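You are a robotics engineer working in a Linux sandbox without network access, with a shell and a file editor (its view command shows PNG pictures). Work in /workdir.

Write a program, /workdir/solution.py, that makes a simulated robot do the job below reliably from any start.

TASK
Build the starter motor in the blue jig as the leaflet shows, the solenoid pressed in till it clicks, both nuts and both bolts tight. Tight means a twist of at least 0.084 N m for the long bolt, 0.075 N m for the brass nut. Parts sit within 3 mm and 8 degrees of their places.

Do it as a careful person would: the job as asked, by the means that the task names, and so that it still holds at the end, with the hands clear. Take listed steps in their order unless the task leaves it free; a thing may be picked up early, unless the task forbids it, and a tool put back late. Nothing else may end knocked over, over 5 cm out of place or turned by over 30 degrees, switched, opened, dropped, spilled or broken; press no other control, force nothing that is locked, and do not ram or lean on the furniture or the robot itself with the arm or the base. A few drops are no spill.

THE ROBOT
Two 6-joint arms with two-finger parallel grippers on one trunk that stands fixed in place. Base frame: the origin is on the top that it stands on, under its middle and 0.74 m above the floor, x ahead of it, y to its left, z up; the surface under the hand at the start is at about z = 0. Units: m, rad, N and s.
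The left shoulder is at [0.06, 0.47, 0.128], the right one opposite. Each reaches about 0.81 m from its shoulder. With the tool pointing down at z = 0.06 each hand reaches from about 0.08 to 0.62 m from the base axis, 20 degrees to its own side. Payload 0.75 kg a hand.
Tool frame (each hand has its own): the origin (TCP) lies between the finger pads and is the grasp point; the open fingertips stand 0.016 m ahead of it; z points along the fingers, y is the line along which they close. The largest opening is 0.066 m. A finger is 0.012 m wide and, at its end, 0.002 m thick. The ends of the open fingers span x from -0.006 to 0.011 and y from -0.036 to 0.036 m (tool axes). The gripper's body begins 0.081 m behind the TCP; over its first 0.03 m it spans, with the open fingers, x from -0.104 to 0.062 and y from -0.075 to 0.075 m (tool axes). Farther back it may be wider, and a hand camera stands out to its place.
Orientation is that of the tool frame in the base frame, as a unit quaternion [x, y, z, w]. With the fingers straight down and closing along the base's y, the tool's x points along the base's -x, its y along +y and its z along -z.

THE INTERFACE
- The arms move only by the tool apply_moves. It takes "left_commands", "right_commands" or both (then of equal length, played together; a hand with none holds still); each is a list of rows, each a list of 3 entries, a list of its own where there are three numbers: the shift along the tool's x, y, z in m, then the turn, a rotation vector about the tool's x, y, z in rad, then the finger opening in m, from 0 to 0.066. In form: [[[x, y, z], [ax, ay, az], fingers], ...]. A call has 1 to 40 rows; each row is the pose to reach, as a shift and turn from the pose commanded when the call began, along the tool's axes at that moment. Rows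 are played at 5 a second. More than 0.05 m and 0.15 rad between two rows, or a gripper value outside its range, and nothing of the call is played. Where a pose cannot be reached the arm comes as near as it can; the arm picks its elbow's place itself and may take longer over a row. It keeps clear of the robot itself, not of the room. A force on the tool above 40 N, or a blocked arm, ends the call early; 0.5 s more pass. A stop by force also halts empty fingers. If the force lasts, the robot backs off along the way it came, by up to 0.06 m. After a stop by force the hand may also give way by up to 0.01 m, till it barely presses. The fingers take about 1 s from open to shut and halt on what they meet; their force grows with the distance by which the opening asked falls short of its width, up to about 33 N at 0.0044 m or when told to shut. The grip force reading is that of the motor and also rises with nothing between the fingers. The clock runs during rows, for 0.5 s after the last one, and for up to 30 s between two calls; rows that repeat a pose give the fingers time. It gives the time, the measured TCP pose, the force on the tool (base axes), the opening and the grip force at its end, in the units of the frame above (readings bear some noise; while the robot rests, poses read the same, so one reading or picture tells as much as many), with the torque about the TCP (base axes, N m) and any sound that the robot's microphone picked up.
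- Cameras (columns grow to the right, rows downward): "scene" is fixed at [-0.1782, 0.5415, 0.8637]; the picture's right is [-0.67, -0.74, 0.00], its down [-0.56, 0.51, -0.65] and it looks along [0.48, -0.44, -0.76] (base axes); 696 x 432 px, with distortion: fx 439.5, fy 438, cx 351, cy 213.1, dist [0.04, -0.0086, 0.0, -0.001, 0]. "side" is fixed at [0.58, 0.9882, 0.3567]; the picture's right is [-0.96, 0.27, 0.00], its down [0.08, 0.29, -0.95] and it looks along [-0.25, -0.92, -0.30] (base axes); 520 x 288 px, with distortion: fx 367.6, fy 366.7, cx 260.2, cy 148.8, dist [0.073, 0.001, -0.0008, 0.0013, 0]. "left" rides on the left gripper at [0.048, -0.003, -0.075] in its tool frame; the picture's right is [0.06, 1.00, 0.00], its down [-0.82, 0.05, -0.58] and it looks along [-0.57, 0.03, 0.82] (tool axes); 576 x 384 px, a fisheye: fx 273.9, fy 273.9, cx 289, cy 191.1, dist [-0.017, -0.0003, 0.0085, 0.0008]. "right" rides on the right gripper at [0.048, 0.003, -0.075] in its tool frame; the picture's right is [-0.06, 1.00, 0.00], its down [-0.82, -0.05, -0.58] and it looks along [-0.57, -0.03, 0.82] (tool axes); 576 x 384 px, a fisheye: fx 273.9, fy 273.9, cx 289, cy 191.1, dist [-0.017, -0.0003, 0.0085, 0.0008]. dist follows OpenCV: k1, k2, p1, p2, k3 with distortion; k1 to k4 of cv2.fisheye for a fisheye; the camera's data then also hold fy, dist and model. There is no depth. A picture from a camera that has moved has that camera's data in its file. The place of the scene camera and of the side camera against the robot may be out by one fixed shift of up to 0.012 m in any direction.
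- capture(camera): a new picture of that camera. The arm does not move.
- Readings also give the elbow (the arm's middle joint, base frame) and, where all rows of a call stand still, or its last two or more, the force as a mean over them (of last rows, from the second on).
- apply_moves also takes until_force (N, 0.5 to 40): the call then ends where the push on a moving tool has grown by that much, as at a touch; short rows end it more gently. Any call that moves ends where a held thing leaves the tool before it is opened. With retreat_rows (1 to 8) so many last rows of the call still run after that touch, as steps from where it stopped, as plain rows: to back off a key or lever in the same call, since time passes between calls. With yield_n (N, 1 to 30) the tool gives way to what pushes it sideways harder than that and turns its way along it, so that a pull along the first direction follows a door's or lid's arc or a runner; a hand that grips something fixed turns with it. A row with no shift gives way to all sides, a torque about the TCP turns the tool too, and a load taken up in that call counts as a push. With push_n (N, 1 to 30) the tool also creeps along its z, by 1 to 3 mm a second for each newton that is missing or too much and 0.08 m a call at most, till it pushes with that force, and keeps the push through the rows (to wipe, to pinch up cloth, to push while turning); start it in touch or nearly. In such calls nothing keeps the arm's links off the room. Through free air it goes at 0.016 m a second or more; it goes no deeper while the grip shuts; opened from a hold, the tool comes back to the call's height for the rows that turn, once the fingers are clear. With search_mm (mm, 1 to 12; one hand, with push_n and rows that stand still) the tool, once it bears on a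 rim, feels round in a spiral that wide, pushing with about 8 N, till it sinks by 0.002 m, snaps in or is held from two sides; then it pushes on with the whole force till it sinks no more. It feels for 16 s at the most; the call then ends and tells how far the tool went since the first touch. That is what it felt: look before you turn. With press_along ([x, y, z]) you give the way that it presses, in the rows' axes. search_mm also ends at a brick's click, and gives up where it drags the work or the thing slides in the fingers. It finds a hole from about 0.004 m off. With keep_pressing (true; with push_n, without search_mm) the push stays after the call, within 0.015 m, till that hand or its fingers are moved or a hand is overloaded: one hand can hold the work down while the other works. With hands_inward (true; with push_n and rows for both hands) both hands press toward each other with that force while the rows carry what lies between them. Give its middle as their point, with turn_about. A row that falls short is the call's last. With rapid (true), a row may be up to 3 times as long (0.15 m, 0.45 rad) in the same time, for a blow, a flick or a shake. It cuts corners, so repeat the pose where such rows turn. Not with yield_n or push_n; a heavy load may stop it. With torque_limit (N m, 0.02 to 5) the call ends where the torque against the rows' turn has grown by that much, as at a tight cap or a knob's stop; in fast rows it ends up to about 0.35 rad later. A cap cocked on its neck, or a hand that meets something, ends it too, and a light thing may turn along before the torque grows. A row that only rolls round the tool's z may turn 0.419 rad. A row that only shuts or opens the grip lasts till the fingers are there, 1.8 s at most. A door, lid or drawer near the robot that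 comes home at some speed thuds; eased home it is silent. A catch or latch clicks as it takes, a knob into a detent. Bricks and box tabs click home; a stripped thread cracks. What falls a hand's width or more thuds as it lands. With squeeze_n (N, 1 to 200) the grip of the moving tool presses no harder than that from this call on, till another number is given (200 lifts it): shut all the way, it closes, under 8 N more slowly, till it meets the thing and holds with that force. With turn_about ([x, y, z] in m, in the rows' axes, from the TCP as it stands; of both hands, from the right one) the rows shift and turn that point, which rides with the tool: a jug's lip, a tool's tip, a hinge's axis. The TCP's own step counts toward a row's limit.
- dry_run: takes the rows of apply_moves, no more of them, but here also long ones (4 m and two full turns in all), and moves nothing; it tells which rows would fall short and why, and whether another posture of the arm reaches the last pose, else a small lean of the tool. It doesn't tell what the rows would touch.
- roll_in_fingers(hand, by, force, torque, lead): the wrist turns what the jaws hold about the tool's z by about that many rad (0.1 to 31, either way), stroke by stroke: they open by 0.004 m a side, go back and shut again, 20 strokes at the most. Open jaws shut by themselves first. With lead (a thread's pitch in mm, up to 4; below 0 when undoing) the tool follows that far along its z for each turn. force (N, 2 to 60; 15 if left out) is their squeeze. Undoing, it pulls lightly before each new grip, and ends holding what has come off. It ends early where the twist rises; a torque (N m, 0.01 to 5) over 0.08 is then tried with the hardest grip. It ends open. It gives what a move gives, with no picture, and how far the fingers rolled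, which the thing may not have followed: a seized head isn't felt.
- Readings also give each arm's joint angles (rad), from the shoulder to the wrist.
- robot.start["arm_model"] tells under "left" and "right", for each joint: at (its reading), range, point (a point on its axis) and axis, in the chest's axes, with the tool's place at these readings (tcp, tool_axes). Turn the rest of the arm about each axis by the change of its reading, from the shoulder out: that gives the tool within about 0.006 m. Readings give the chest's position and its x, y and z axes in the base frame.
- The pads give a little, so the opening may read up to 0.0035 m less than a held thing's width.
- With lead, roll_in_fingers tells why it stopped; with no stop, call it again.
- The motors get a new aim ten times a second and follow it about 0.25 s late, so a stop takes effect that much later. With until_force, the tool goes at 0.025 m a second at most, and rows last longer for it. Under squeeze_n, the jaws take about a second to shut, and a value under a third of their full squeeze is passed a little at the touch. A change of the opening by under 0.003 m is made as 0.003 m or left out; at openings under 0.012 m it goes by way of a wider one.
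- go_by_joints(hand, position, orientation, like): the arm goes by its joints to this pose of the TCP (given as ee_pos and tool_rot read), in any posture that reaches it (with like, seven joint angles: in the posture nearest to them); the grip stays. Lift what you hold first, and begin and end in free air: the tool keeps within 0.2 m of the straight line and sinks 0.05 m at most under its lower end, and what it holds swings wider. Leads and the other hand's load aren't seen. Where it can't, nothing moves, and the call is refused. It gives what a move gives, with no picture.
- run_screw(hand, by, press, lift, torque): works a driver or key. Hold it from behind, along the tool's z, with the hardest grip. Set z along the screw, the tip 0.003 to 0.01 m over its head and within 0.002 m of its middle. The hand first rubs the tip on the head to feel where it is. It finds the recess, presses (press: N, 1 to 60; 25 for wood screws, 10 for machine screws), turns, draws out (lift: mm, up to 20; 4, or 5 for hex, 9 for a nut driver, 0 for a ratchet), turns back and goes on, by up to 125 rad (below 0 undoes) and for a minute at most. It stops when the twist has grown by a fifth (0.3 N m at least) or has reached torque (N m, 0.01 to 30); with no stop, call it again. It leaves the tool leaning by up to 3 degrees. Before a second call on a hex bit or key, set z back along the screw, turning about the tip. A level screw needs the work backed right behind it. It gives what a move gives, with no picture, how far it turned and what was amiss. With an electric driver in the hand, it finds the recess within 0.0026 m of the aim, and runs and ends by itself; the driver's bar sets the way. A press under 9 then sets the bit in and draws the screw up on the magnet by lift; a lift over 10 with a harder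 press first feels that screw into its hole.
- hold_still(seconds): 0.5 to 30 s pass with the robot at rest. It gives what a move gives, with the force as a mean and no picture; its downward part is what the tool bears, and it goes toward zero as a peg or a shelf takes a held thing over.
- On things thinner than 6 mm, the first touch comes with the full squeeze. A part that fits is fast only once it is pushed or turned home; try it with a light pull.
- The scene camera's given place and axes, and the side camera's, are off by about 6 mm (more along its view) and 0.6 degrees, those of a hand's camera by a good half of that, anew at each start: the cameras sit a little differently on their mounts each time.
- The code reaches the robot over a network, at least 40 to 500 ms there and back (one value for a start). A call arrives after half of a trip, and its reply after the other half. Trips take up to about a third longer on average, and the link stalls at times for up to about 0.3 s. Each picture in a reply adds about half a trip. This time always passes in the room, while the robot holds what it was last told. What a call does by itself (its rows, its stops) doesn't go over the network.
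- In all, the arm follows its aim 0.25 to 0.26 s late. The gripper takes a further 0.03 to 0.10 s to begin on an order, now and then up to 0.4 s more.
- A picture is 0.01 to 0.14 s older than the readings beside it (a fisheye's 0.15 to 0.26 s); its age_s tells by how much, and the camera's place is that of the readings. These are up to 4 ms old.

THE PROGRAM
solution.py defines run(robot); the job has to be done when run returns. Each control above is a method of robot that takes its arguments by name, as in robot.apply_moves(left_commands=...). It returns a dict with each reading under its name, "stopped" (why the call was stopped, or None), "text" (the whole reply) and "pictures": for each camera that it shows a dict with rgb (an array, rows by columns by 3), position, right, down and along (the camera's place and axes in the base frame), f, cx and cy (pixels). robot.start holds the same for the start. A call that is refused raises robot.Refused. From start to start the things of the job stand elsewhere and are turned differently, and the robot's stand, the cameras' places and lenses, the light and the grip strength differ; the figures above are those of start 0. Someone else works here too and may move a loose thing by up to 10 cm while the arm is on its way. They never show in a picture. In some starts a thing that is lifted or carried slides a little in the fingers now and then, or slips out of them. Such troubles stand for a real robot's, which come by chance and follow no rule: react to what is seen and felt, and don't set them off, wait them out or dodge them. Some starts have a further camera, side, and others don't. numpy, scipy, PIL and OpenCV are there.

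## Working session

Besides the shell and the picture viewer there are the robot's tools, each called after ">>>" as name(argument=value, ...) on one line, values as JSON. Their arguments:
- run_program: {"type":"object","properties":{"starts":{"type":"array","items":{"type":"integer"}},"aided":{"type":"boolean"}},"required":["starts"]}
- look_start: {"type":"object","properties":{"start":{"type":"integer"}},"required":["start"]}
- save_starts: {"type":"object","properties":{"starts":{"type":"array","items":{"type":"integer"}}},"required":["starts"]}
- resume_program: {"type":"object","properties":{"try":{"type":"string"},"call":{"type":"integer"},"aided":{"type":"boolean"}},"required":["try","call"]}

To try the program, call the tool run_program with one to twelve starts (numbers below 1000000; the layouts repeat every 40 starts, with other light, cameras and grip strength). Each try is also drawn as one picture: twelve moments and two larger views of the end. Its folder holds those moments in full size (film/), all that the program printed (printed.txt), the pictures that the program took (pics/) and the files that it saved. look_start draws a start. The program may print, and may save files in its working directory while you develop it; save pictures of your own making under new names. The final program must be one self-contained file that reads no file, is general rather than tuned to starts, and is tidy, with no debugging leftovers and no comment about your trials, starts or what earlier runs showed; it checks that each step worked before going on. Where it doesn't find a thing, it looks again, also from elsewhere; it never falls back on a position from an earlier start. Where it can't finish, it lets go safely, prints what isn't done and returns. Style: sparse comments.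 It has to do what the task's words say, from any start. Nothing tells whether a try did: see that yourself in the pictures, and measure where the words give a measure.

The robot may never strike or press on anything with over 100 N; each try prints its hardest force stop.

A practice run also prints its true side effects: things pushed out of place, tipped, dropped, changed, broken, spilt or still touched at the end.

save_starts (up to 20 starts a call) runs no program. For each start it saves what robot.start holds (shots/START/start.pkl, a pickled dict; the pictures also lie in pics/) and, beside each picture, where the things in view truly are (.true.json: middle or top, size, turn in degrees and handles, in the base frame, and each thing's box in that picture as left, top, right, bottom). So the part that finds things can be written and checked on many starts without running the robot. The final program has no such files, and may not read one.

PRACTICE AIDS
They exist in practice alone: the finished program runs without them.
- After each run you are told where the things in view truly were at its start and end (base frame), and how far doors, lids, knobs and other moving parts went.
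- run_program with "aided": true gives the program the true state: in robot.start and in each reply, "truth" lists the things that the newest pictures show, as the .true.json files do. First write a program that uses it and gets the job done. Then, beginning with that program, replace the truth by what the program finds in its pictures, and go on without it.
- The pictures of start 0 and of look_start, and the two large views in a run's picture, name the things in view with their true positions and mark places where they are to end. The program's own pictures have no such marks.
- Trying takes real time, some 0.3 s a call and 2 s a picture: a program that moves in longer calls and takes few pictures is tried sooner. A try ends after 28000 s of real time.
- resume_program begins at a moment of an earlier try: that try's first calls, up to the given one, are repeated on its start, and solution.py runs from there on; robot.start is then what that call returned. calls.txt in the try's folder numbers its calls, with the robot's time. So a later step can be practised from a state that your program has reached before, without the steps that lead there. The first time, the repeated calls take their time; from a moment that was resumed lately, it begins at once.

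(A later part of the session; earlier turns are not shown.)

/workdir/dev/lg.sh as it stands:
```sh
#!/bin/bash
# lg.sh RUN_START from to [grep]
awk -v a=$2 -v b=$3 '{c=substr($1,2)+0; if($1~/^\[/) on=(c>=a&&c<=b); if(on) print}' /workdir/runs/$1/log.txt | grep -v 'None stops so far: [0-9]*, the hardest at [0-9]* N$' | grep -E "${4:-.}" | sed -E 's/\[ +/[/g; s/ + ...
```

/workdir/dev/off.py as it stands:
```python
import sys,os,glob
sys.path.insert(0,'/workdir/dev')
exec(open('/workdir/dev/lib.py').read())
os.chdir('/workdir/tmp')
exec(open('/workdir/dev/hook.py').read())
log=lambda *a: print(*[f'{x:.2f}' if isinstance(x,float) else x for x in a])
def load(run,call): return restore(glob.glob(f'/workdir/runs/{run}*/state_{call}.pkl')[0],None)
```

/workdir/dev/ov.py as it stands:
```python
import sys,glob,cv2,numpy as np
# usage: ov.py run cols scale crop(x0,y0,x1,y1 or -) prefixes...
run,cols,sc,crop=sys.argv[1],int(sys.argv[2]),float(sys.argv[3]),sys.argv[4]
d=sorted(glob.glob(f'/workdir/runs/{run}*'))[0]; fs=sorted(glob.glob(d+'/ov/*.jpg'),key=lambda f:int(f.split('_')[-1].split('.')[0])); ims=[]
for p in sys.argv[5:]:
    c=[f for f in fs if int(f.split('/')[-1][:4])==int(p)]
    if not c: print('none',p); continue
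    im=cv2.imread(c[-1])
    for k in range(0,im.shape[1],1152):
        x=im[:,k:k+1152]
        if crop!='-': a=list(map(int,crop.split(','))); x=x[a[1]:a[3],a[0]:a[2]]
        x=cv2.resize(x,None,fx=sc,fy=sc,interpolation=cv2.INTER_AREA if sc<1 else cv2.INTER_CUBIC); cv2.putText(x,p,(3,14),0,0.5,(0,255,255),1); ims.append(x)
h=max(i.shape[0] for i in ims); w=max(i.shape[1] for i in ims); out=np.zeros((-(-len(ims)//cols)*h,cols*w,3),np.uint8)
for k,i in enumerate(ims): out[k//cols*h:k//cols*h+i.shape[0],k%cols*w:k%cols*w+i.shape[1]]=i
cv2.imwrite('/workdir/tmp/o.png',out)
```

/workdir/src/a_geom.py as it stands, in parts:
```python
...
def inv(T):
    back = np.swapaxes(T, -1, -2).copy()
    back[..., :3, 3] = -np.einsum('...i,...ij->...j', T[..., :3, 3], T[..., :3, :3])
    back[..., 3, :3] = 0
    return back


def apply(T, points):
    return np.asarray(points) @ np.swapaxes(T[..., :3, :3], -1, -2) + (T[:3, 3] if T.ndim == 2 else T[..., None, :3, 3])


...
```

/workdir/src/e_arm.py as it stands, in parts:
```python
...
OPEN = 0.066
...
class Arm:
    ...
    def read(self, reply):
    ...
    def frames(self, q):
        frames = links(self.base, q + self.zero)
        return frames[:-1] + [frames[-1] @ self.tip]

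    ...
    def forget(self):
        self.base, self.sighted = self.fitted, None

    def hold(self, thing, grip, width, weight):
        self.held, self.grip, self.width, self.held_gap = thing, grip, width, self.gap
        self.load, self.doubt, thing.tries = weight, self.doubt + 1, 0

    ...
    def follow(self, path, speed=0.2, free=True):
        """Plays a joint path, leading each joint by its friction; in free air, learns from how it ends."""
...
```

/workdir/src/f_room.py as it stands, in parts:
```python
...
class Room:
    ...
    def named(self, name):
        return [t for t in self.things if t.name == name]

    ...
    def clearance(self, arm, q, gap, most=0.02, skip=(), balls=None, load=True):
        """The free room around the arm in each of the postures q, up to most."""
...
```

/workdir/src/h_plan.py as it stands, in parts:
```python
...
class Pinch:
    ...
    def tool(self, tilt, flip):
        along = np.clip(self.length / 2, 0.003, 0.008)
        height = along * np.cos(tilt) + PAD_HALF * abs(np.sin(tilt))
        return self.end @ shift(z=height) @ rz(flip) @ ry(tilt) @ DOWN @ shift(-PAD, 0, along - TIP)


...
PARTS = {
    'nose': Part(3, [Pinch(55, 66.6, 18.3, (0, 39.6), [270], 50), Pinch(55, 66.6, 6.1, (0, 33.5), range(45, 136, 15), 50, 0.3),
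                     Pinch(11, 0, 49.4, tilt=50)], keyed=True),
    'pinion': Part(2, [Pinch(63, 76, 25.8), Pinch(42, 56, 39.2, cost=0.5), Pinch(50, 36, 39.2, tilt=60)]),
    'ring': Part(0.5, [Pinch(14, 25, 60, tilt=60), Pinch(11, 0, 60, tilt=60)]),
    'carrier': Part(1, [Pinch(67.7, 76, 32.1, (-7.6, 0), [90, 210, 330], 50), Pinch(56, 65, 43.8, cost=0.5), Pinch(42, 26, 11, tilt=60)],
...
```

```bash
cd /workdir; W=200 dev/lg.sh 057_start179 1208 1335 | head -100
```

```text
[1208 1933s] study l[0.3 0. -0.6] 0.57 r[-0.2 -0.1 -0.7] 0.42 motor [0.1 0. ]
[1208 1933s] inspect cover [0.5 0.1 0.5 -0.6 0.8 0.1] 0.59 0.60
[1208 1933s] TRUTH [('nose casting', [0.323, 0.056, 0.079], -90.0, 0), ('brush cover', [0.324, 0.071, 0.22], -90.0, 0)]
[1208 1933s] CHECKPOINT place bolt rss 363 1208 real 2026 wait 1575 cpu 247
[1208 1933s] plan left [np.int64(15), np.int64(12)] True -1.50 -1.30 [0. 20.]
[1213 1944s] locate bolt [-2.7 -2.1 -0.4] [-1.2 -0.8 5.4] tool [-0.6 0.6 -1.6 0. 0.4 -0.1] 0.54
[1218 1948s] locate bolt [0.4 0. 0.2] [-1. -0.3 -1.9] tool [0.5 -0.4 0.3 0.1 0.2 -0. ] 0.61
[1221 1952s] at grasp [-0.1 -0.8 -0.2 0.2 0.1 -0.3] [0.6 -1.9 -3.1]
[1223 1954s] gap 9.00 10.40 33.10 [-2.2 0.1 -2.6 0.3 -0. -0.1]
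[1225 1957s] held bolt [0.5 -0.1 -0.6 0. 0.2 0.2] 0.55 0.56 0.01 
[1225 1957s] insert -0.00 [0. 6.]
[1227 1965s] route True 24 tilt 0.10 [-0.8 0.7 0.8 -0.4 1. 0.5] [-0.8 0.2 1. -0.3 1.4 0.3] 0.37
[1231 1970s] held bolt [-1.4 -0. -0.1 -0.1 0.2 0.1] 0.54 0.48 -0.06 
[1233 1977s] study l[3.7 1.6 -0.9] 0.00 r[-1.2 -1.9 0.2] 0.54 r[0.1 0.2 0.9] 0.48 motor [0. 0.3] [-0.2 0.1 -0.3]
[1233 1977s] over bolt [-0.5 1.4 0.1 0.3 -0.1 0.3] 0.52 0.54 0.51 [('est-true', array([1.3, 2.2, 0.6]), 1, 0.3)]
[1233 1977s] gate [3.4 4.5 9.9] [0.1 -0. -0.2]
[1239 1982s] held bolt [-0.4 -0.8 -0.2 -0.2 -0. -0.1] 0.53 0.55 0.02 
[1241 1987s] study l[-1.4 -0.6 -0.5] 0.00 r[-0.7 -0.2 0.1] 0.50 r[-1.1 -1.1 -2.1] 0.47 motor [-0.3 0.2] [-0.4 -0.1 0.2]
[1241 1987s] over bolt [-0. -0.2 0.1 0. -0.2 0.3] 0.53 0.52 0.45 [('est-true', array([2.9, 0.5, -1.2]), 1, 0.4)]
[1241 1987s] gate [-1.3 -1.8 3.1] [-0.1 -0.4 0. ]
[1247 1992s] held bolt [-0.6 -0.9 -0.4 -0.2 0.2 0.1] 0.54 0.55 0.01 
[1249 1997s] study l[0.1 -0.6 0.6] 0.00 r[-0.4 0.5 -0.2] 0.47 r[-0.6 0.4 1.3] 0.49 motor [-0.3 0.2] [-0.1 0. 0.3]
[1249 1997s] over bolt [1.2 2. -0.4 1. -0.6 0.2] 0.52 0.43 0.54 [('est-true', array([1.6, 0.3, -1.1]), 1, 1.1)]
[1249 1997s] gate [0. 1.9 0.3] [1. -0.7 0.3]
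[1253 2003s] lower 69.77 [-1.2 -0.9 1.4] [5.1 -5.7 4.3] 9.00
[1254 2004s] lower 59.27 [0.3 0.3 1.7] [6.6 -6. 4. ] 9.00
[1255 2006s] lower 50.80 [-0.3 -0.6 2.2] [6.1 -4.8 3.8] 9.00
[1256 2007s] lower 42.44 [-0.5 -0.2 0.9] [6.6 -6.1 4.5] 9.00
[1257 2009s] lower 32.54 [-0.6 -0.6 1.4] [5.6 -5.6 4. ] 9.00
[1258 2010s] lower 22.66 [-0.1 -1.2 1.6] [6.4 -5.9 3.2] 9.00
[1259 2012s] lower 16.18 [0.2 -1. 2.2] [5.8 -5.3 2.6] 9.00
[1260 2013s] lower 9.21 [-0.2 -0.8 1.5] [5.7 -5.7 3.4] 9.00
[1261 2015s] lower 0.00 [0.1 -0.8 2.9] [5.2 -4.8 2.1] 9.00
[1266 2019s] study l[-2.1 0.2 2.5] 0.50 r[0.1 -1. -0.3] 0.44 r[-1.6 0.2 0.7] 0.48 motor [0.1 0.4] [0.4 -0.2 -1.2]
[1266 2019s] head 0.39 0.39 [0.5 0.6 0.2]
[1266 2019s] thread 0.05 5.25 -0.95 1.19
[1266 2019s] thread 0.05 4.25 -1.00 1.19
[1266 2019s] thread -0.20 5.00 -0.95 1.19
[1266 2019s] thread 0.05 4.25 -1.00 1.19
[1266 2019s] over bolt [1. 2. 0.6 0.3 0.1 0.3] 0.46 0.37 0.34 [('est-true', array([1.3, -1.6, -0.3]), 1, 0.7)] head [5.7 0.2 17.4]
[1266 2019s] gate [-1.9 -1.8 3.1] [-0.2 1.1 -0.1]
[1274 2027s] study l[-1.2 -0.4 1.4] 0.49 r[-1.6 -0.3 -1.9] 0.50 r[0.2 -1.2 -0.6] 0.42 motor [0.2 -0.3] [-0.2 -0.1 0.5]
[1274 2027s] head 0.38 0.38 [0. 0.1 0. ]
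[1274 2027s] thread 0.55 4.25 -1.00 1.27
[1274 2027s] thread 0.30 5.50 -0.88 1.25
[1274 2027s] thread 0.05 4.25 -1.00 1.26
[1274 2027s] thread -0.20 5.25 -0.88 1.24
[1274 2027s] over bolt [-0.1 0.2 0.1 0.1 0.2 0.2] 0.41 0.39 0.35 [('est-true', array([1.9, -2.8, -1.2]), 1, 0.8)] head [5.8 0.3 17.1]
[1274 2027s] gate [-0.1 -1.3 1.2] [0.2 -0.5 -0.5]
[1279 2033s] lower 31.00 [0. -0.5 0.6] [6.1 -5.2 2.6] 9.00
[1280 2034s] lower 21.06 [-0.1 -0.3 0.8] [6.9 -6. 1.9] 9.00
[1281 2036s] lower 10.94 [-0.8 -1.1 -2.7] [1.4 -0.7 3.1] 9.00
[1282 2037s] lower 0.00 [-0. -0.2 0.3] [5.2 -5.5 2.2] 9.00
[1287 2042s] study l[-1.2 0.1 0. ] 0.68 r[-1.8 0.2 0.7] 0.47 r[0.6 0.6 -0. ] 0.42 motor [0.1 -0.5] [0. 0.2 2.4]
[1287 2042s] head 0.40 0.41 [0.3 0.5 0.3]
[1287 2042s] thread 0.05 4.25 -0.98 1.02
[1287 2042s] thread -0.70 5.00 -0.94 1.50
[1287 2042s] thread 0.05 4.25 -0.99 1.06
[1287 2042s] thread -0.20 5.00 -0.93 1.51
[1287 2042s] over bolt [-0.7 -0.3 0.4 -0.3 0.6 0.1] 0.49 0.45 0.29 [('est-true', array([1.1, -1.4, -0. ]), 0, 1.1)] head [6. 0.3 16.3]
[1287 2042s] gate [2. 1.2 1.4] [0.9 -1.6 -0.9]
[1295 2050s] study l[-0.5 -0.7 0.6] 0.65 r[-0.2 -0.2 -0.3] 0.42 r[-1.1 -0.7 0.3] 0.47 motor [0. -0.2] [-0.3 0.1 1.7]
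[1295 2050s] head 0.36 0.36 [-1. -0.8 -0.2]
[1295 2050s] thread 1.80 5.00 -0.87 1.30
[1295 2050s] thread 1.55 4.25 -1.00 0.96
[1295 2050s] thread 0.05 5.00 -0.89 1.33
[1295 2050s] thread 0.05 4.25 -1.00 1.00
[1295 2050s] over bolt [0.2 -2. -1.8 0.2 -0.8 0.1] 0.40 0.34 0.35 [('est-true', array([1.9, -3.1, -1.8]), 2, 0.5)] head [5. 0.1 19.7]
[1295 2050s] gate [0.2 -0.7 -2.4] [1.3 -1.6 0.1]
[1300 2055s] study l[0.4 0.6 -0.3] 0.64 r[-0.1 0.2 -0.1] 0.48 r[0.3 0.5 -0.6] 0.43 motor [0. 0.1] [-0.7 -0.3 5.2]
[1300 2055s] head 0.33 0.32 [-0.4 -0.4 -0.3]
[1300 2055s] thread -0.45 4.50 -1.00 0.90
[1300 2055s] thread 0.05 4.50 -0.86 1.15
[1300 2055s] thread -0.20 4.25 -1.00 0.92
[1300 2055s] thread 0.05 4.50 -0.88 1.17
[1300 2055s] over bolt [-0.5 0.3 0.2 0.3 -0.1 -0. ] 0.42 0.27 0.32 [('est-true', array([1.7, -3.3, -1.3]), 4, 1.1)] head [4.2 -0.4 20.1]
[1300 2055s] gate [-0. 0.8 0.1] [2.3 -1.7 -0.2]
[1305 2062s] lower 0.00 [1. -2.2 2.2] [2.2 -0.2 6.6] 9.00
[1307 2062s] study l[-0.2 -0.8 -0.4] 0.59 r[-0.2 -0.5 -0.4] 0.43 motor [-0.1 0. ] [0.1 -0.6 5.8]
[1307 2062s] head 0.40 0.41 [-0.3 -0.1 -0.2]
[1307 2062s] thread 0.80 4.75 -0.81 1.04
[1307 2062s] thread 0.05 4.75 -0.82 1.05
[1307 2062s] over bolt [-0.2 -0.6 -0.7 0.2 -0.4 -0. ] 0.46 0.37 [('est-true', array([2.6, -5.3, -1.4]), 6, 3.7)] head [3.6 -0.4 21.6]
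[1307 2062s] gauge 1.10
[1307 2062s] down [-0.9 -2.6 0.8 1.7 -1.7 -0.5]
[1312 2067s] study l[1.1 0.7 -1.9] 0.66 r[0.6 -0.1 0.2] 0.43 motor [0.1 0. ]
[1312 2067s] inspect bolt [1.1 -1.2 2.1 1.1 -1.3 0.9] 0.49 0.50
[1320 2078s] study l[-0.1 0.4 0.6] 0.92 r[-1.9 -0.5 -0.2] 0.50 motor [0.3 -0.1]
[1320 2078s] inspect bolt [-3.4 5.6 3.6 2.3 1.9 -1.3] 0.56 0.61
[1320 2078s] plan left [np.int64(8), np.int64(8)] True -0.70 -0.60 [0. 20.]
[1324 2090s] locate bolt [2. -0.7 0.6] [-0.3 0. 41.5] tool [-1.8 0. 2.6 0. -0.4 0.1] 0.54
[1327 2094s] locate bolt [-0.2 0. -0.3] [2. 0.6 -7.1] tool [0.3 0.8 -1. -0.7 -0.3 -0.4] 0.64
[1330 2098s] at grasp [0.1 0.6 -0.3 -0.1 0.1 0.1] [3.6 -6.4 1.5]
[1332 2101s] gap 9.90 10.40 32.80 [-0.3 0.1 -0.1 -0. -0. 0.1]
[1332 2101s] TROUBLE the left arm can't reach along that line
[1332 2101s] rest -inf [93.5 275.6 2.5 71.8 51. 0. ] -1.06 0
[1332 2101s] TROUBLE no place was found to set the bolt down
[1332 2101s] rest -inf [93.5 275.6 2.5 71.8 51. 0. ] -1.06 0
[1332 2101s] TROUBLE no place was found to set the bolt down
[1332 2101s] rest -inf [93.5 275.6 2.5 71.8 51. 0. ] -1.06 0
```

```bash
cd /workdir; python3 dev/ov.py 057_start179 3 0.6 - 1266 1287 1300 1320
```

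```text
(no output)
```

View /workdir/tmp/o.png

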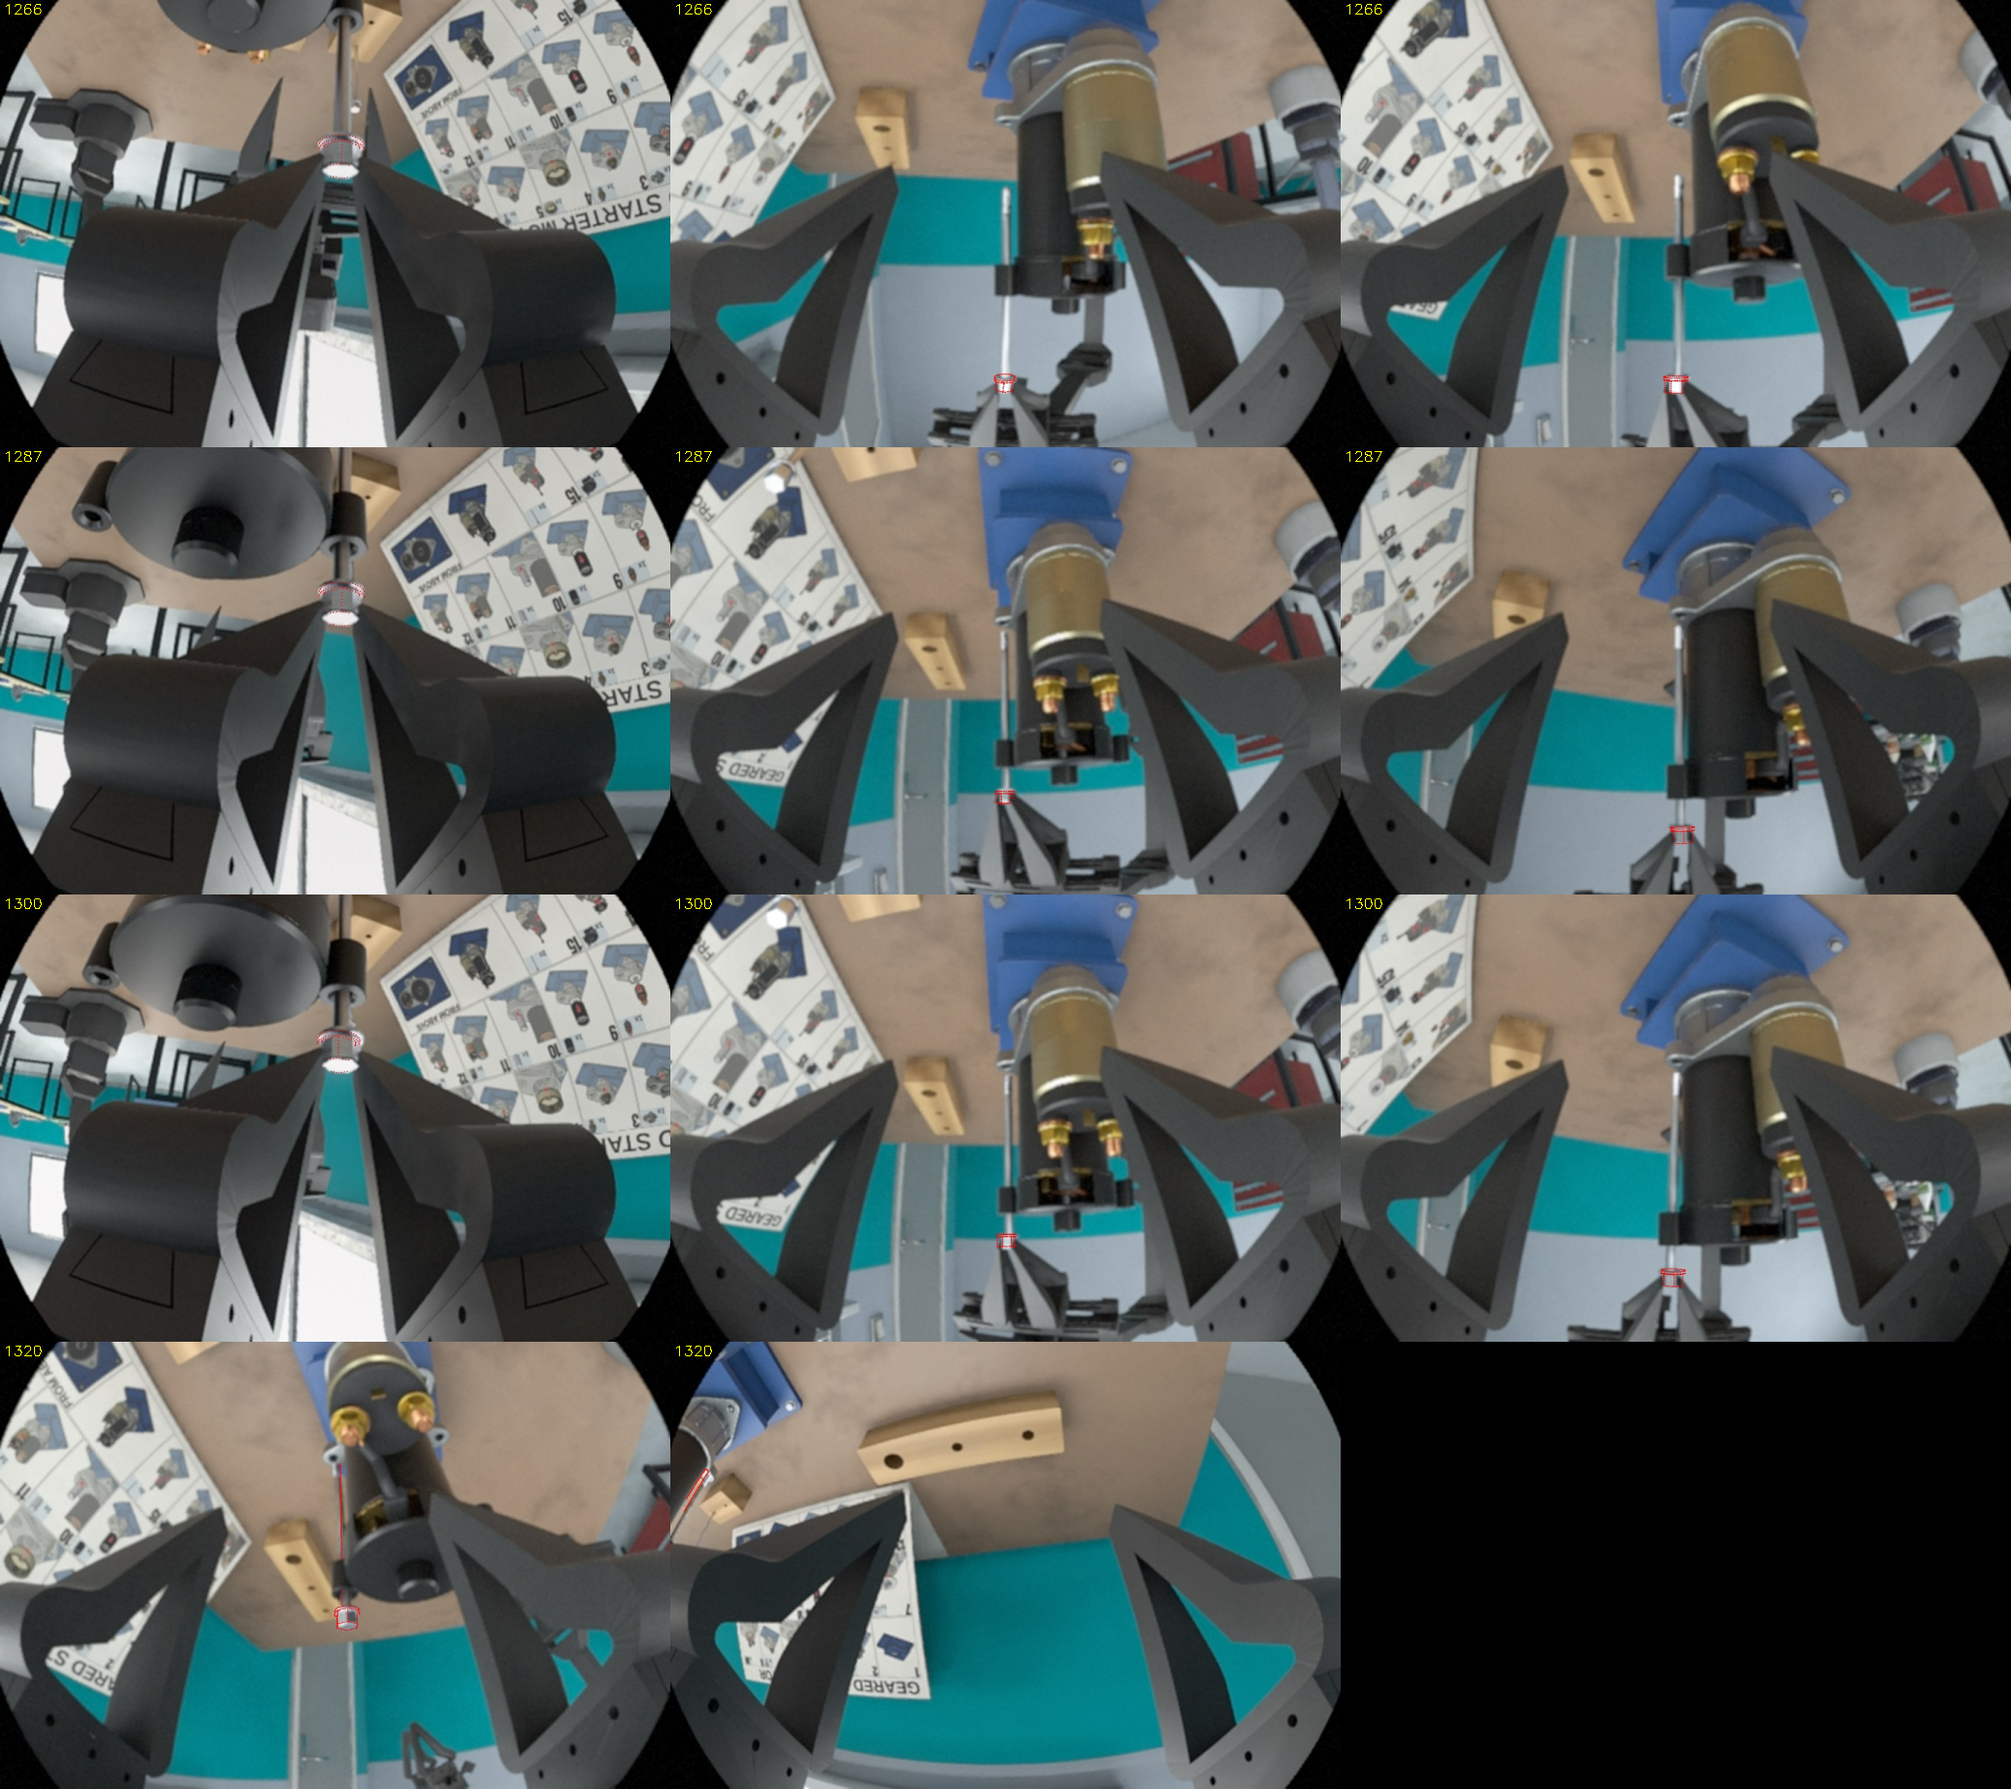

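```bash
cd /workdir; W=260 dev/lg.sh 057_start173 483 516 | head -40; sed -n 120,254p src/d_vision.py; sed -n '503,516p' runs/057_start173/calls.txt | cut -c1-250
```

```text
[483 747s] study l[1.2 -0.4 -0.7] 0.63 r[-0.1 -0.6 -0.3] 0.58 motor [0.1 -0.2]
[483 747s] inspect bearing [-0.3 0.7 1.2 1.3 0.9 0.4] 0.53 0.55
[483 747s] TRUTH [('nose casting', [0.324, -0.045, 0.079], -90.0, 0), ('bearing plate', [0.325, -0.03, 0.125], 155.0, 0)]
[483 747s] CHECKPOINT place armature rss 356 483 real 785 wait 507 cpu 98
[483 747s] plan right [np.int64(20), np.int64(10)] True -0.40 -0.40 [0. 20.]
[487 764s] locate armature [0.2 -1.3 -0.9] [0.4 0.9 -2.1] tool [1.6 0.2 -3.8 -0.2 -0. -0.1] 0.62
[494 772s] locate armature [0.3 -0.4 0.9] [-0.6 -0.4 -0.2] tool [-0.1 -0.1 1.3 0. 0.1 0. ] 0.59
[497 777s] at grasp [-0.1 -0. 0.5 0.1 0.2 -0.1] [2.2 7.1 -1.2]
[500 781s] gap 27.40 27.80 31.50 [-0.9 0.8 -0.7 0.1 0.2 -0.1]
[502 783s] held armature [0.5 -1. 1.6 -0.9 -0.7 0.2] 0.59 0.59 0.00 
[502 783s] insert -0.00 [0. 6.]
[504 790s] route True 17 tilt 0.00 [1.2 0.7 0.9 0.3 1.3 2.3] [0.9 0.4 0.9 0.3 1.6 2.1] 0.21
[505 792s] reply apply_moves stopped in row 4 (right hand): the force on the tool passed its limit at 40 N (the readings are from after the stop); the commanded pose is now the measured one 
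[506 793s] route True 19 tilt 0.00 [1.2 0.7 1. 0.3 1.3 2.3] [0.9 0.4 0.9 0.3 1.6 2.1] 0.37
[507 796s] reply apply_moves stopped in row 9 (right hand): the arm was blocked; the commanded pose is now the measured one 
[507 796s] TROUBLE in insert the right arm was stopped on its way
[508 798s] insert -0.00 [0. 6.]
[510 800s] route True 16 tilt 0.00 [1.1 0.6 0.9 0.3 1.4 2.2] [0.9 0.4 0.9 0.3 1.6 2.1] 0.30
[511 802s] reply apply_moves stopped in row 5 (right hand): the force on the tool passed its limit at 40 N (the readings are from after the stop); the commanded pose is now the measured one 
[512 803s] route True 16 tilt 0.00 [1.1 0.6 0.9 0.3 1.4 2.2] [0.9 0.4 0.9 0.3 1.6 2.1] 0.22
[513 805s] reply apply_moves stopped in row 7 (right hand): the arm was blocked; the commanded pose is now the measured one 
[513 805s] TROUBLE in insert the right arm was stopped on its way
[514 807s] rest -inf [165.3 -143.7 22.2 -81.4 -38.3 0. ] -1.15 0
[514 807s] TROUBLE no place was found to set the armature down
[515 811s] rest -inf [165.3 -143.7 22.2 -81.4 -38.3 0. ] -1.15 0
[515 811s] TROUBLE no place was found to set the armature down
[516 814s] rest -inf [165.3 -143.7 22.2 -81.4 -38.3 0. ] -1.15 0
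[516 814s] TROUBLE no place was found to set the armature down
[516 814s] rest -inf [165.3 -143.7 22.2 -81.4 -38.3 0. ] -1.15 0
[516 814s] TROUBLE no place was found to set the armature down
[516 814s] rest -inf [165.3 -143.7 22.2 -81.4 -38.3 0. ] -1.15 0
[516 814s] TROUBLE no place was found to set the armature down
[516 814s] rest -inf [165.3 -143.7 22.2 -81.4 -38.3 0. ] -1.15 0
[516 814s] TROUBLE no place was found to set the armature down
[516 814s] rest -inf [165.3 -143.7 22.2 -81.4 -38.3 0. ] -1.15 0
[516 814s] TROUBLE no place was found to set the armature down
[516 814s] rest -inf [165.3 -143.7 22.2 -81.4 -38.3 0. ] -1.15 0
[516 814s] TROUBLE no place was found to set the armature down
[516 814s] rest -inf [165.3 -143.7 22.2 -81.4 -38.3 0. ] -1.15 0
[516 814s] TROUBLE no place was found to set the armature down
    def __init__(self, T, place, angle, pivot=(0, 0, 0)):
        self.T = self.prior = T
        A = adjoint(pose(-apply(T, pivot)) @ T)
        self.weight = A.T @ np.diag(np.r_[np.ones(3) / place, np.ones(3) / angle] ** 2) @ A
        self.spread = np.linalg.inv(self.weight)

    def moved(self):
        return untwist(inv(self.prior) @ self.T)


class Sight:
    """A shape in a picture. Both poses are chains of matrices and guesses, multiplied in order."""

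    def __init__(self, picture, camera, shape, place, screens=(), trust=1.0):
        self.picture, self.camera, self.shape, self.place = picture, camera, shape, place
        self.screens, self.trust = screens, trust
        self.k, self.rough, self.aside = np.zeros(0, int), shape.rough, np.zeros(6)

    @staticmethod
    def product(chain):
        T = np.eye(4)
        for link in chain:
            T = T @ (link.T if isinstance(link, Guess) else link)
        return T

    def relative(self):
        return inv(self.product(self.camera)) @ self.product(self.place) @ twist(self.aside)

    def leeway(self):
        """The covariance of the twist by which a rough shape may seem to lie aside, most of all in depth."""
        shape = self.shape
        ray = shape.middle - inv(self.relative())[:3, 3]
        A = adjoint(pose(shape.middle, between(EZ, unit(ray))[:3, :3]))
        return A @ np.diag(self.rough * np.r_[1, 1, np.array([2.5 * norm(ray), 2, 2, 2]) / shape.radius]) ** 2 @ A.T

    def levers(self):
        """For each guess, the twist of the shape (own frame) per twist of the guess."""
        back = inv(self.product(self.place))
        for chain, sign in ((self.place, 1), (self.camera, -1)):
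            for i, link in enumerate(chain):
                if isinstance(link, Guess):
                    yield link, sign * adjoint(back @ self.product(chain[:i + 1]))

    def choose(self):
        view = inv(self.product(self.camera))
        screens = [(shape, view @ self.product(chain)) for shape, chain in self.screens]
        self.k = outline(self.picture, self.shape, self.relative(), screens)

    def search(self, reach):
        """Finds the edges within reach pixels of each sample."""
        pixels, normals, motion = across_edges(self.picture, self.shape, self.relative(), self.k)
        self.J = np.einsum('np,npa->na', normals, motion)
        steps = np.arange(-reach - 1, reach + 2.0)
        g = self.picture.contrast(pixels[:, None] + steps[:, None] * normals[:, None], normals)
        a, b, c = g[:, :-2], g[:, 1:-1], g[:, 2:]
        peak = (b > a) & (b >= c)
        self.offsets = steps[1:-1] + peak * 0.5 * (a - c) / np.minimum(a - 2 * b + c, -1e-6)
        self.strength = peak * b * b / (b * b + 16) * np.sqrt(b / (b.max(1, keepdims=True) + 1e-6))

    def pull(self, moved, blur):
        gap = self.offsets - moved[:, None]
        w = self.strength * np.exp(-0.5 * (gap / blur) ** 2)
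        total = w.sum(1) + 1e-9
        return (w * gap).sum(1) / total, total / (total + 0.25)

    def match(self):
        """The share of the expected edges that are there, 0 to 1."""
        if len(self.k) < 8:
            return 0.0
        self.search(3)
        return float(np.minimum((self.strength * np.exp(-0.5 * (self.offsets / 0.9) ** 2)).sum(1), 1).mean())


def fit(sights, guesses, blurs=(4, 2.5, 1.5, 1, 0.7)):
    """Moves the guesses until the model edges lie on the picture's, from coarse to fine."""
    slot = {id(g): slice(6 * i, 6 * i + 6) for i, g in enumerate(guesses)}
    n = 6 * len(guesses)
    for stage, blur in enumerate(blurs):
        rows = []
        for s in sights:
            if stage in (0, 2):
                s.choose()
            if len(s.k) >= 8:
                s.search(int(2.5 * blur + 2))
                A = np.zeros((6, n))
                for guess, lever in s.levers():
                    if id(guess) in slot:
                        A[:, slot[id(guess)]] += lever
                rows.append((s, A, s.leeway(), s.aside))
        away = np.concatenate([g.moved() for g in guesses])
        prior = np.zeros((n, n))
        for g in guesses:
            prior[slot[id(g)], slot[id(g)]] = g.weight
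        x, H = np.zeros(n), prior
        for _ in range(4):
            H, b, shares = prior.copy(), -prior @ (away + x), []
            for s, A, leeway, before in rows:
                gap, w = s.pull(s.J @ (A @ x + s.aside - before), blur)
                weighted = s.J.T * w * s.trust * min(0.5, 60 / len(w)) / (0.15 + 0.3 * blur * blur)
                stiff = weighted @ s.J
                soften = np.linalg.inv(np.eye(6) + stiff @ leeway)
                shares.append((soften @ (weighted @ gap + stiff @ s.aside), soften @ stiff @ A))
                H += A.T @ shares[-1][1]
                b += A.T @ shares[-1][0]
            step = np.linalg.solve(H, b)
            x += step
            for (s, _, leeway, _), (pull, stiff) in zip(rows, shares):
                s.aside = leeway @ (pull - stiff @ step)
        spread = np.linalg.inv(H)
        for g in guesses:
            g.T = g.T @ twist(x[slot[id(g)]])
            g.spread = spread[slot[id(g)], slot[id(g)]]


def hunt(sights, guess, draws=3000):
    """Moves a guess to the best of many poses drawn from its spread."""
    root, rows = np.linalg.cholesky(guess.spread), []
    for s in sights:
        levers = [lever for link, lever in s.levers() if link is guess]
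        if levers:
            s.choose()
        if levers and len(s.k) >= 8:
            pixels, normals, motion = across_edges(s.picture, s.shape, s.relative(), s.k[:100])
            rows.append((s.picture, pixels.astype('f4'), normals, (motion @ sum(levers) @ root).astype('f4')))
    if not rows:
        return
    rng = np.random.default_rng(0)
    x = rng.normal(0, 1.3, (draws, 6)).astype('f4')
    x[0] = 0
    for size in (0.5, 0.3, 0.15, 0.07, 0):
        score = sum(len(pixels) * picture.strength(pixels + np.tensordot(x, motion, (1, 2)), normals, size < 0.2)
                    for picture, pixels, normals, motion in rows) / sum(len(row[1]) for row in rows)
        best = x[np.argsort(0.003 * (x * x).sum(1) - score)[:20]]
        x = np.r_[best, best.repeat(draws // 80, 0) + rng.normal(0, size, (draws // 80 * 20, 6))].astype('f4')
    guess.T = guess.T @ twist(root @ best[0])
503 784.9 s apply_moves
504 790.0 s apply_moves
505 791.7 s apply_moves
506 792.7 s go_by_joints
507 795.6 s apply_moves
508 797.7 s apply_moves
509 799.0 s apply_moves
510 800.0 s go_by_joints
511 802.0 s apply_moves
512 803.0 s go_by_joints
513 805.3 s apply_moves
514 807.4 s apply_moves
515 810.8 s apply_moves
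516 814.3 s apply_moves
```

```bash
cd /workdir; cat > dev/f1.py <<'E'
exec(open('/workdir/dev/off.py').read())
np.set_printoptions(precision=3, suppress=True, linewidth=170)
def follows(run):
    F=[]
    with open(glob.glob(f'/workdir/runs/{run}*/follow.pkl')[0],'rb') as f:
        try:
            while 1: F.append(pickle.load(f))
        except EOFError: pass
    return F
if __name__=='__main__':
    job=load('057_start173',483); room=job.room; L,R=room.arms
    for r in follows('057_start173'):
        if 499<r['call']<516:
            a=L if r['name']=='left' else R; a.forget(); a.q=r['q1']
            print(r['call'],r['name'],r['whole'],r['q0'],r['q1'],a.tool[:3,3],a.tool[:3,2],r['force'])
    for t in room.things: print(t.name,t.middle)
    print(apply(inv(R.tool),apply(L.tool,[(0,0.036,0.018),(0,-0.036,0.018),(0.05,0,-0.08)])))
    print(R.frames(R.q)[2][:3,3],R.frames(R.q)[3][:3,3],L.frames(L.q)[2][:3,3],L.frames(L.q)[3][:3,3])
E
python3 dev/f1.py; ls runs/057_start173/film
```

```text
500 right True [1.18  0.679 1.001 0.265 1.183 2.328] [1.18  0.676 0.929 0.271 1.261 2.349] [0.232 0.087 0.13 ] [-0.151  0.315 -0.937] [ 1.3  4.8 -9.4]
503 left True [-0.195 -0.472  1.894  0.003  1.309  0.   ] [-0.6    0.751  0.827 -0.873  1.679  1.763] [0.398 0.051 0.171] [-0.528 -0.529 -0.664] [-8.2  5.1 -1.3]
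504 right False [1.18  0.676 0.929 0.271 1.261 2.349] [1.152 0.67  0.967 0.267 1.276 2.342] [0.244 0.072 0.12 ] [-0.157  0.277 -0.948] [ 0.9  2.3 -4.2]
506 right False [1.154 0.67  0.969 0.274 1.278 2.337] [1.109 0.64  1.01  0.302 1.307 2.225] [0.255 0.054 0.123] [-0.194  0.26  -0.946] [ 0.  -1.4 -4.9]
507 right True [1.109 0.64  1.01  0.302 1.307 2.225] [1.11  0.639 0.916 0.291 1.408 2.251] [0.255 0.052 0.152] [-0.195  0.249 -0.949] [ -2.9  -6.5 -10. ]
508 left True [-0.6    0.751  0.827 -0.873  1.679  1.763] [-0.601  0.751  0.817 -0.874  1.685  1.759] [0.398 0.05  0.174] [-0.528 -0.529 -0.664] [-3.5  2.5 -1.9]
510 right False [1.11  0.638 0.907 0.304 1.405 2.25 ] [1.092 0.61  0.952 0.311 1.417 2.215] [0.256 0.042 0.157] [-0.214  0.247 -0.945] [ 0.3  1.4 -3.4]
512 right False [1.095 0.61  0.948 0.323 1.412 2.213] [1.103 0.594 1.041 0.312 1.334 2.189] [0.251 0.043 0.138] [-0.208  0.255 -0.944] [ 1.7  2.9 -3.6]
513 right True [1.103 0.594 1.041 0.312 1.334 2.189] [1.104 0.607 0.942 0.302 1.434 2.225] [0.251 0.043 0.161] [-0.211  0.238 -0.948] [ -5.8 -10.3  -9.5]
514 right True [1.104 0.607 0.942 0.302 1.434 2.225] [1.104 0.626 0.817 0.297 1.538 2.257] [0.252 0.043 0.188] [-0.21   0.233 -0.95 ] [ -5.4 -11.  -10.7]
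515 right True [1.104 0.626 0.817 0.297 1.538 2.257] [1.105 0.656 0.668 0.3   1.653 2.285] [0.251 0.043 0.216] [-0.211  0.232 -0.949] [ -5.3 -11.5 -12.1]
jig [ 0.314 -0.035  0.031]
leaflet [ 0.609 -0.065  0.129]
rack [0.468 0.241 0.021]
pad [ 0.36  -0.225  0.012]
stand [ 0.443 -0.173  0.021]
nose [ 0.316 -0.046  0.078]
pinion [ 0.317 -0.031  0.058]
ring [ 0.318 -0.031  0.11 ]
carrier [ 0.318 -0.031  0.08 ]
planet [ 0.318 -0.016  0.113]
planet [ 0.331 -0.039  0.113]
planet [ 0.305 -0.038  0.114]
bearing [ 0.318 -0.03   0.126]
armature [0.231 0.093 0.06 ]
barrel [ 0.556 -0.441  0.045]
plunger [ 0.237 -0.101  0.022]
solenoid [ 0.436 -0.364  0.025]
brushes [ 0.236 -0.306  0.011]
nut [ 0.204 -0.166  0.005]
nut [ 0.254 -0.204  0.005]
cover [ 0.216 -0.484  0.019]
bolt [ 0.444 -0.194  0.071]
bolt [ 0.44  -0.151  0.071]
[[-0.105  0.136  0.01 ]
 [-0.041  0.116  0.035]
 [-0.032  0.225 -0.003]]
[ 0.166 -0.267  0.33 ] [ 0.293 -0.005  0.403] [0.254 0.324 0.305] [0.502 0.155 0.306]
00_0s.png
01_29s.png
02_52s.png
03_94s.png
04_138s.png
05_222s.png
06_280s.png
07_388s.png
08_532s.png
09_695s.png
10_770s.png
11_862s.png
```

```bash
cd /workdir; cat > dev/f2.py <<'E'
__name__='x'
exec(open('/workdir/dev/f1.py').read())
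job=load('057_start173',483); room=job.room; L,R=room.arms
F=follows('057_start173'); L.forget(); R.forget()
L.q=[r for r in F if r['call']==503][0]['q1']; L.gap=OPEN
th=room.named('armature')[0]; R.gap=0.0274; R.hold(th,inv(PARTS['armature'].tools[20,10]),0.0278,4)
for r in F:
    if r['call'] in (504,506,510,512):
        R.q=r['q0']; print(r['call'],'q0',r['q0'],'a0',r['a0'],'a1',r['a1'],'sag',r['sag'],'foot',R.foot)
        for q in r['tail']: print('   ',q,(R.frames(q)[-1]@R.grip)[:3,3],room.clearance(R,q,R.gap,0.05))
        R.q=r['q1']; print('  end foot',R.foot,room.clearance(R,R.q,R.gap,0.05),room.clearance(R,R.q,R.gap,0.05,balls=np.zeros((0,4))))
E
python3 dev/f2.py; grep -n "def make_jig" -A8 src/c_models.py; tail -30 runs/057_start173/printed.txt | cut -c1-300
```

```text
504 q0 [1.18  0.676 0.929 0.271 1.261 2.349] a0 [1.181 0.626 0.892 0.276 1.27  2.353] a1 [1.152 0.635 0.944 0.282 1.277 2.342] sag [-0.    -0.023 -0.016 -0.005  0.005 -0.   ] foot [0.227 0.091 0.021]
    [1.17  0.63  0.972 0.262 1.238 2.341] [0.235 0.087 0.033] [0.033]
    [1.148 0.594 0.968 0.262 1.279 2.343] [0.244 0.076 0.053] [0.035]
    [1.126 0.557 0.964 0.262 1.321 2.344] [0.252 0.064 0.073] [0.033]
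    [1.103 0.521 0.96  0.262 1.362 2.346] [0.259 0.051 0.093] [0.031]
    [1.08  0.484 0.956 0.263 1.404 2.348] [0.266 0.037 0.112] [0.034]
    [1.068 0.464 0.954 0.264 1.427 2.348] [0.269 0.029 0.123] [0.038]
    [1.06  0.451 0.953 0.264 1.44  2.349] [0.271 0.025 0.129] [0.039]
    [1.057 0.447 0.953 0.264 1.445 2.349] [0.272 0.023 0.131] [0.039]
  end foot [0.238 0.071 0.011] [0.011] [0.011]
506 q0 [1.154 0.67  0.969 0.274 1.278 2.337] a0 [1.152 0.635 0.944 0.282 1.277 2.342] a1 [1.109 0.606 0.987 0.319 1.309 2.225] sag [-0.    -0.023 -0.016 -0.005  0.005 -0.   ] foot [0.235 0.071 0.01 ]
    [1.074 0.516 0.95  0.302 1.423 2.185] [0.261 0.039 0.098] [0.03]
    [1.066 0.508 0.936 0.305 1.45  2.174] [0.263 0.034 0.106] [0.031]
    [1.057 0.5   0.922 0.308 1.476 2.163] [0.265 0.029 0.115] [0.032]
    [1.049 0.485 0.921 0.312 1.496 2.151] [0.266 0.023 0.122] [0.035]
    [1.04  0.467 0.928 0.315 1.512 2.139] [0.266 0.017 0.129] [0.038]
    [1.036 0.457 0.932 0.317 1.521 2.132] [0.266 0.013 0.132] [0.037]
    [1.033 0.451 0.935 0.318 1.526 2.128] [0.267 0.011 0.135] [0.036]
    [1.032 0.448 0.936 0.318 1.528 2.127] [0.267 0.01  0.135] [0.036]
  end foot [0.247 0.052 0.014] [-0.002] [-0.002]
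510 q0 [1.11  0.638 0.907 0.304 1.405 2.25 ] a0 [1.109 0.589 0.887 0.311 1.405 2.256] a1 [1.092 0.574 0.931 0.334 1.413 2.217] sag [-0.    -0.025 -0.015 -0.001 -0.002  0.002] foot [0.245 0.054 0.047]
    [1.11  0.638 0.907 0.304 1.405 2.25 ] [0.245 0.054 0.047] [0.02]
    [1.115 0.565 1.029 0.293 1.28  2.215] [0.25  0.06  0.049] [0.021]
    [1.106 0.536 0.987 0.294 1.355 2.216] [0.251 0.052 0.077] [0.029]
    [1.096 0.507 0.943 0.295 1.43  2.216] [0.251 0.041 0.105] [0.038]
    [1.086 0.48  0.898 0.299 1.506 2.217] [0.25  0.03  0.132] [0.046]
    [1.08  0.465 0.873 0.301 1.548 2.217] [0.249 0.023 0.146] [0.05]
    [1.076 0.456 0.857 0.303 1.573 2.218] [0.249 0.019 0.155] [0.05]
    [1.075 0.453 0.851 0.304 1.582 2.218] [0.249 0.017 0.158] [0.05]
  end foot [0.247 0.039 0.047] [0.009] [0.009]
512 q0 [1.095 0.61  0.948 0.323 1.412 2.213] a0 [1.092 0.574 0.931 0.334 1.413 2.217] a1 [1.103 0.558 1.02  0.334 1.33  2.191] sag [-0.    -0.025 -0.015 -0.001 -0.002  0.002] foot [0.244 0.044 0.05 ]
    [1.102 0.505 1.039 0.3   1.341 2.188] [0.249 0.044 0.077] [0.027]
    [1.1   0.495 1.026 0.299 1.365 2.191] [0.248 0.041 0.086] [0.034]
    [1.099 0.485 1.013 0.299 1.388 2.194] [0.247 0.038 0.095] [0.043]
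    [1.098 0.475 1.    0.299 1.411 2.197] [0.246 0.035 0.104] [0.045]
    [1.097 0.465 0.987 0.299 1.434 2.201] [0.245 0.032 0.112] [0.048]
    [1.096 0.459 0.98  0.299 1.446 2.203] [0.244 0.03  0.117] [0.049]
    [1.096 0.456 0.975 0.299 1.454 2.204] [0.244 0.029 0.12 ] [0.05]
    [1.096 0.455 0.974 0.299 1.457 2.204] [0.243 0.029 0.121] [0.05]
  end foot [0.242 0.041 0.029] [0.003] [0.003]
30:def make_jig():
31-    return Shape([
32-        block(BLUE, -94.8, 105, -65.9, 60, 0, 7.8, rounded=7.9),
33-        block(BLUE, -65.5, 59.9, -49.4, -40.1, 7.8, 46.3), block(BLUE, -65.5, 59.9, 34.4, 43.7, 7.8, 46.3),
34-        block(BLUE, -69.7, 63.9, -55.9, 48.1, 46.3, 53.7, rounded=6), tube(CUT, 28.3, 46.3, 53.7),
35-        *[Turned(STEEL, [(0, 53.7), (4, 53.7), (4, 59.6), (2.4, 62.4), (0, 62.4)], at) for at in PINS],
36-        *[tube(STEEL, 6.8, 7.8, 9, at=(x, y)) for x in (-83, 93.2) for y in (-54.1, 48.1)]], 3, 1.5)
37-
38-
FAILED place armature at 516 the armature couldn't be put in its place: no place was found to set the armature down
stopped no place was found to set the armature down 814 16
```

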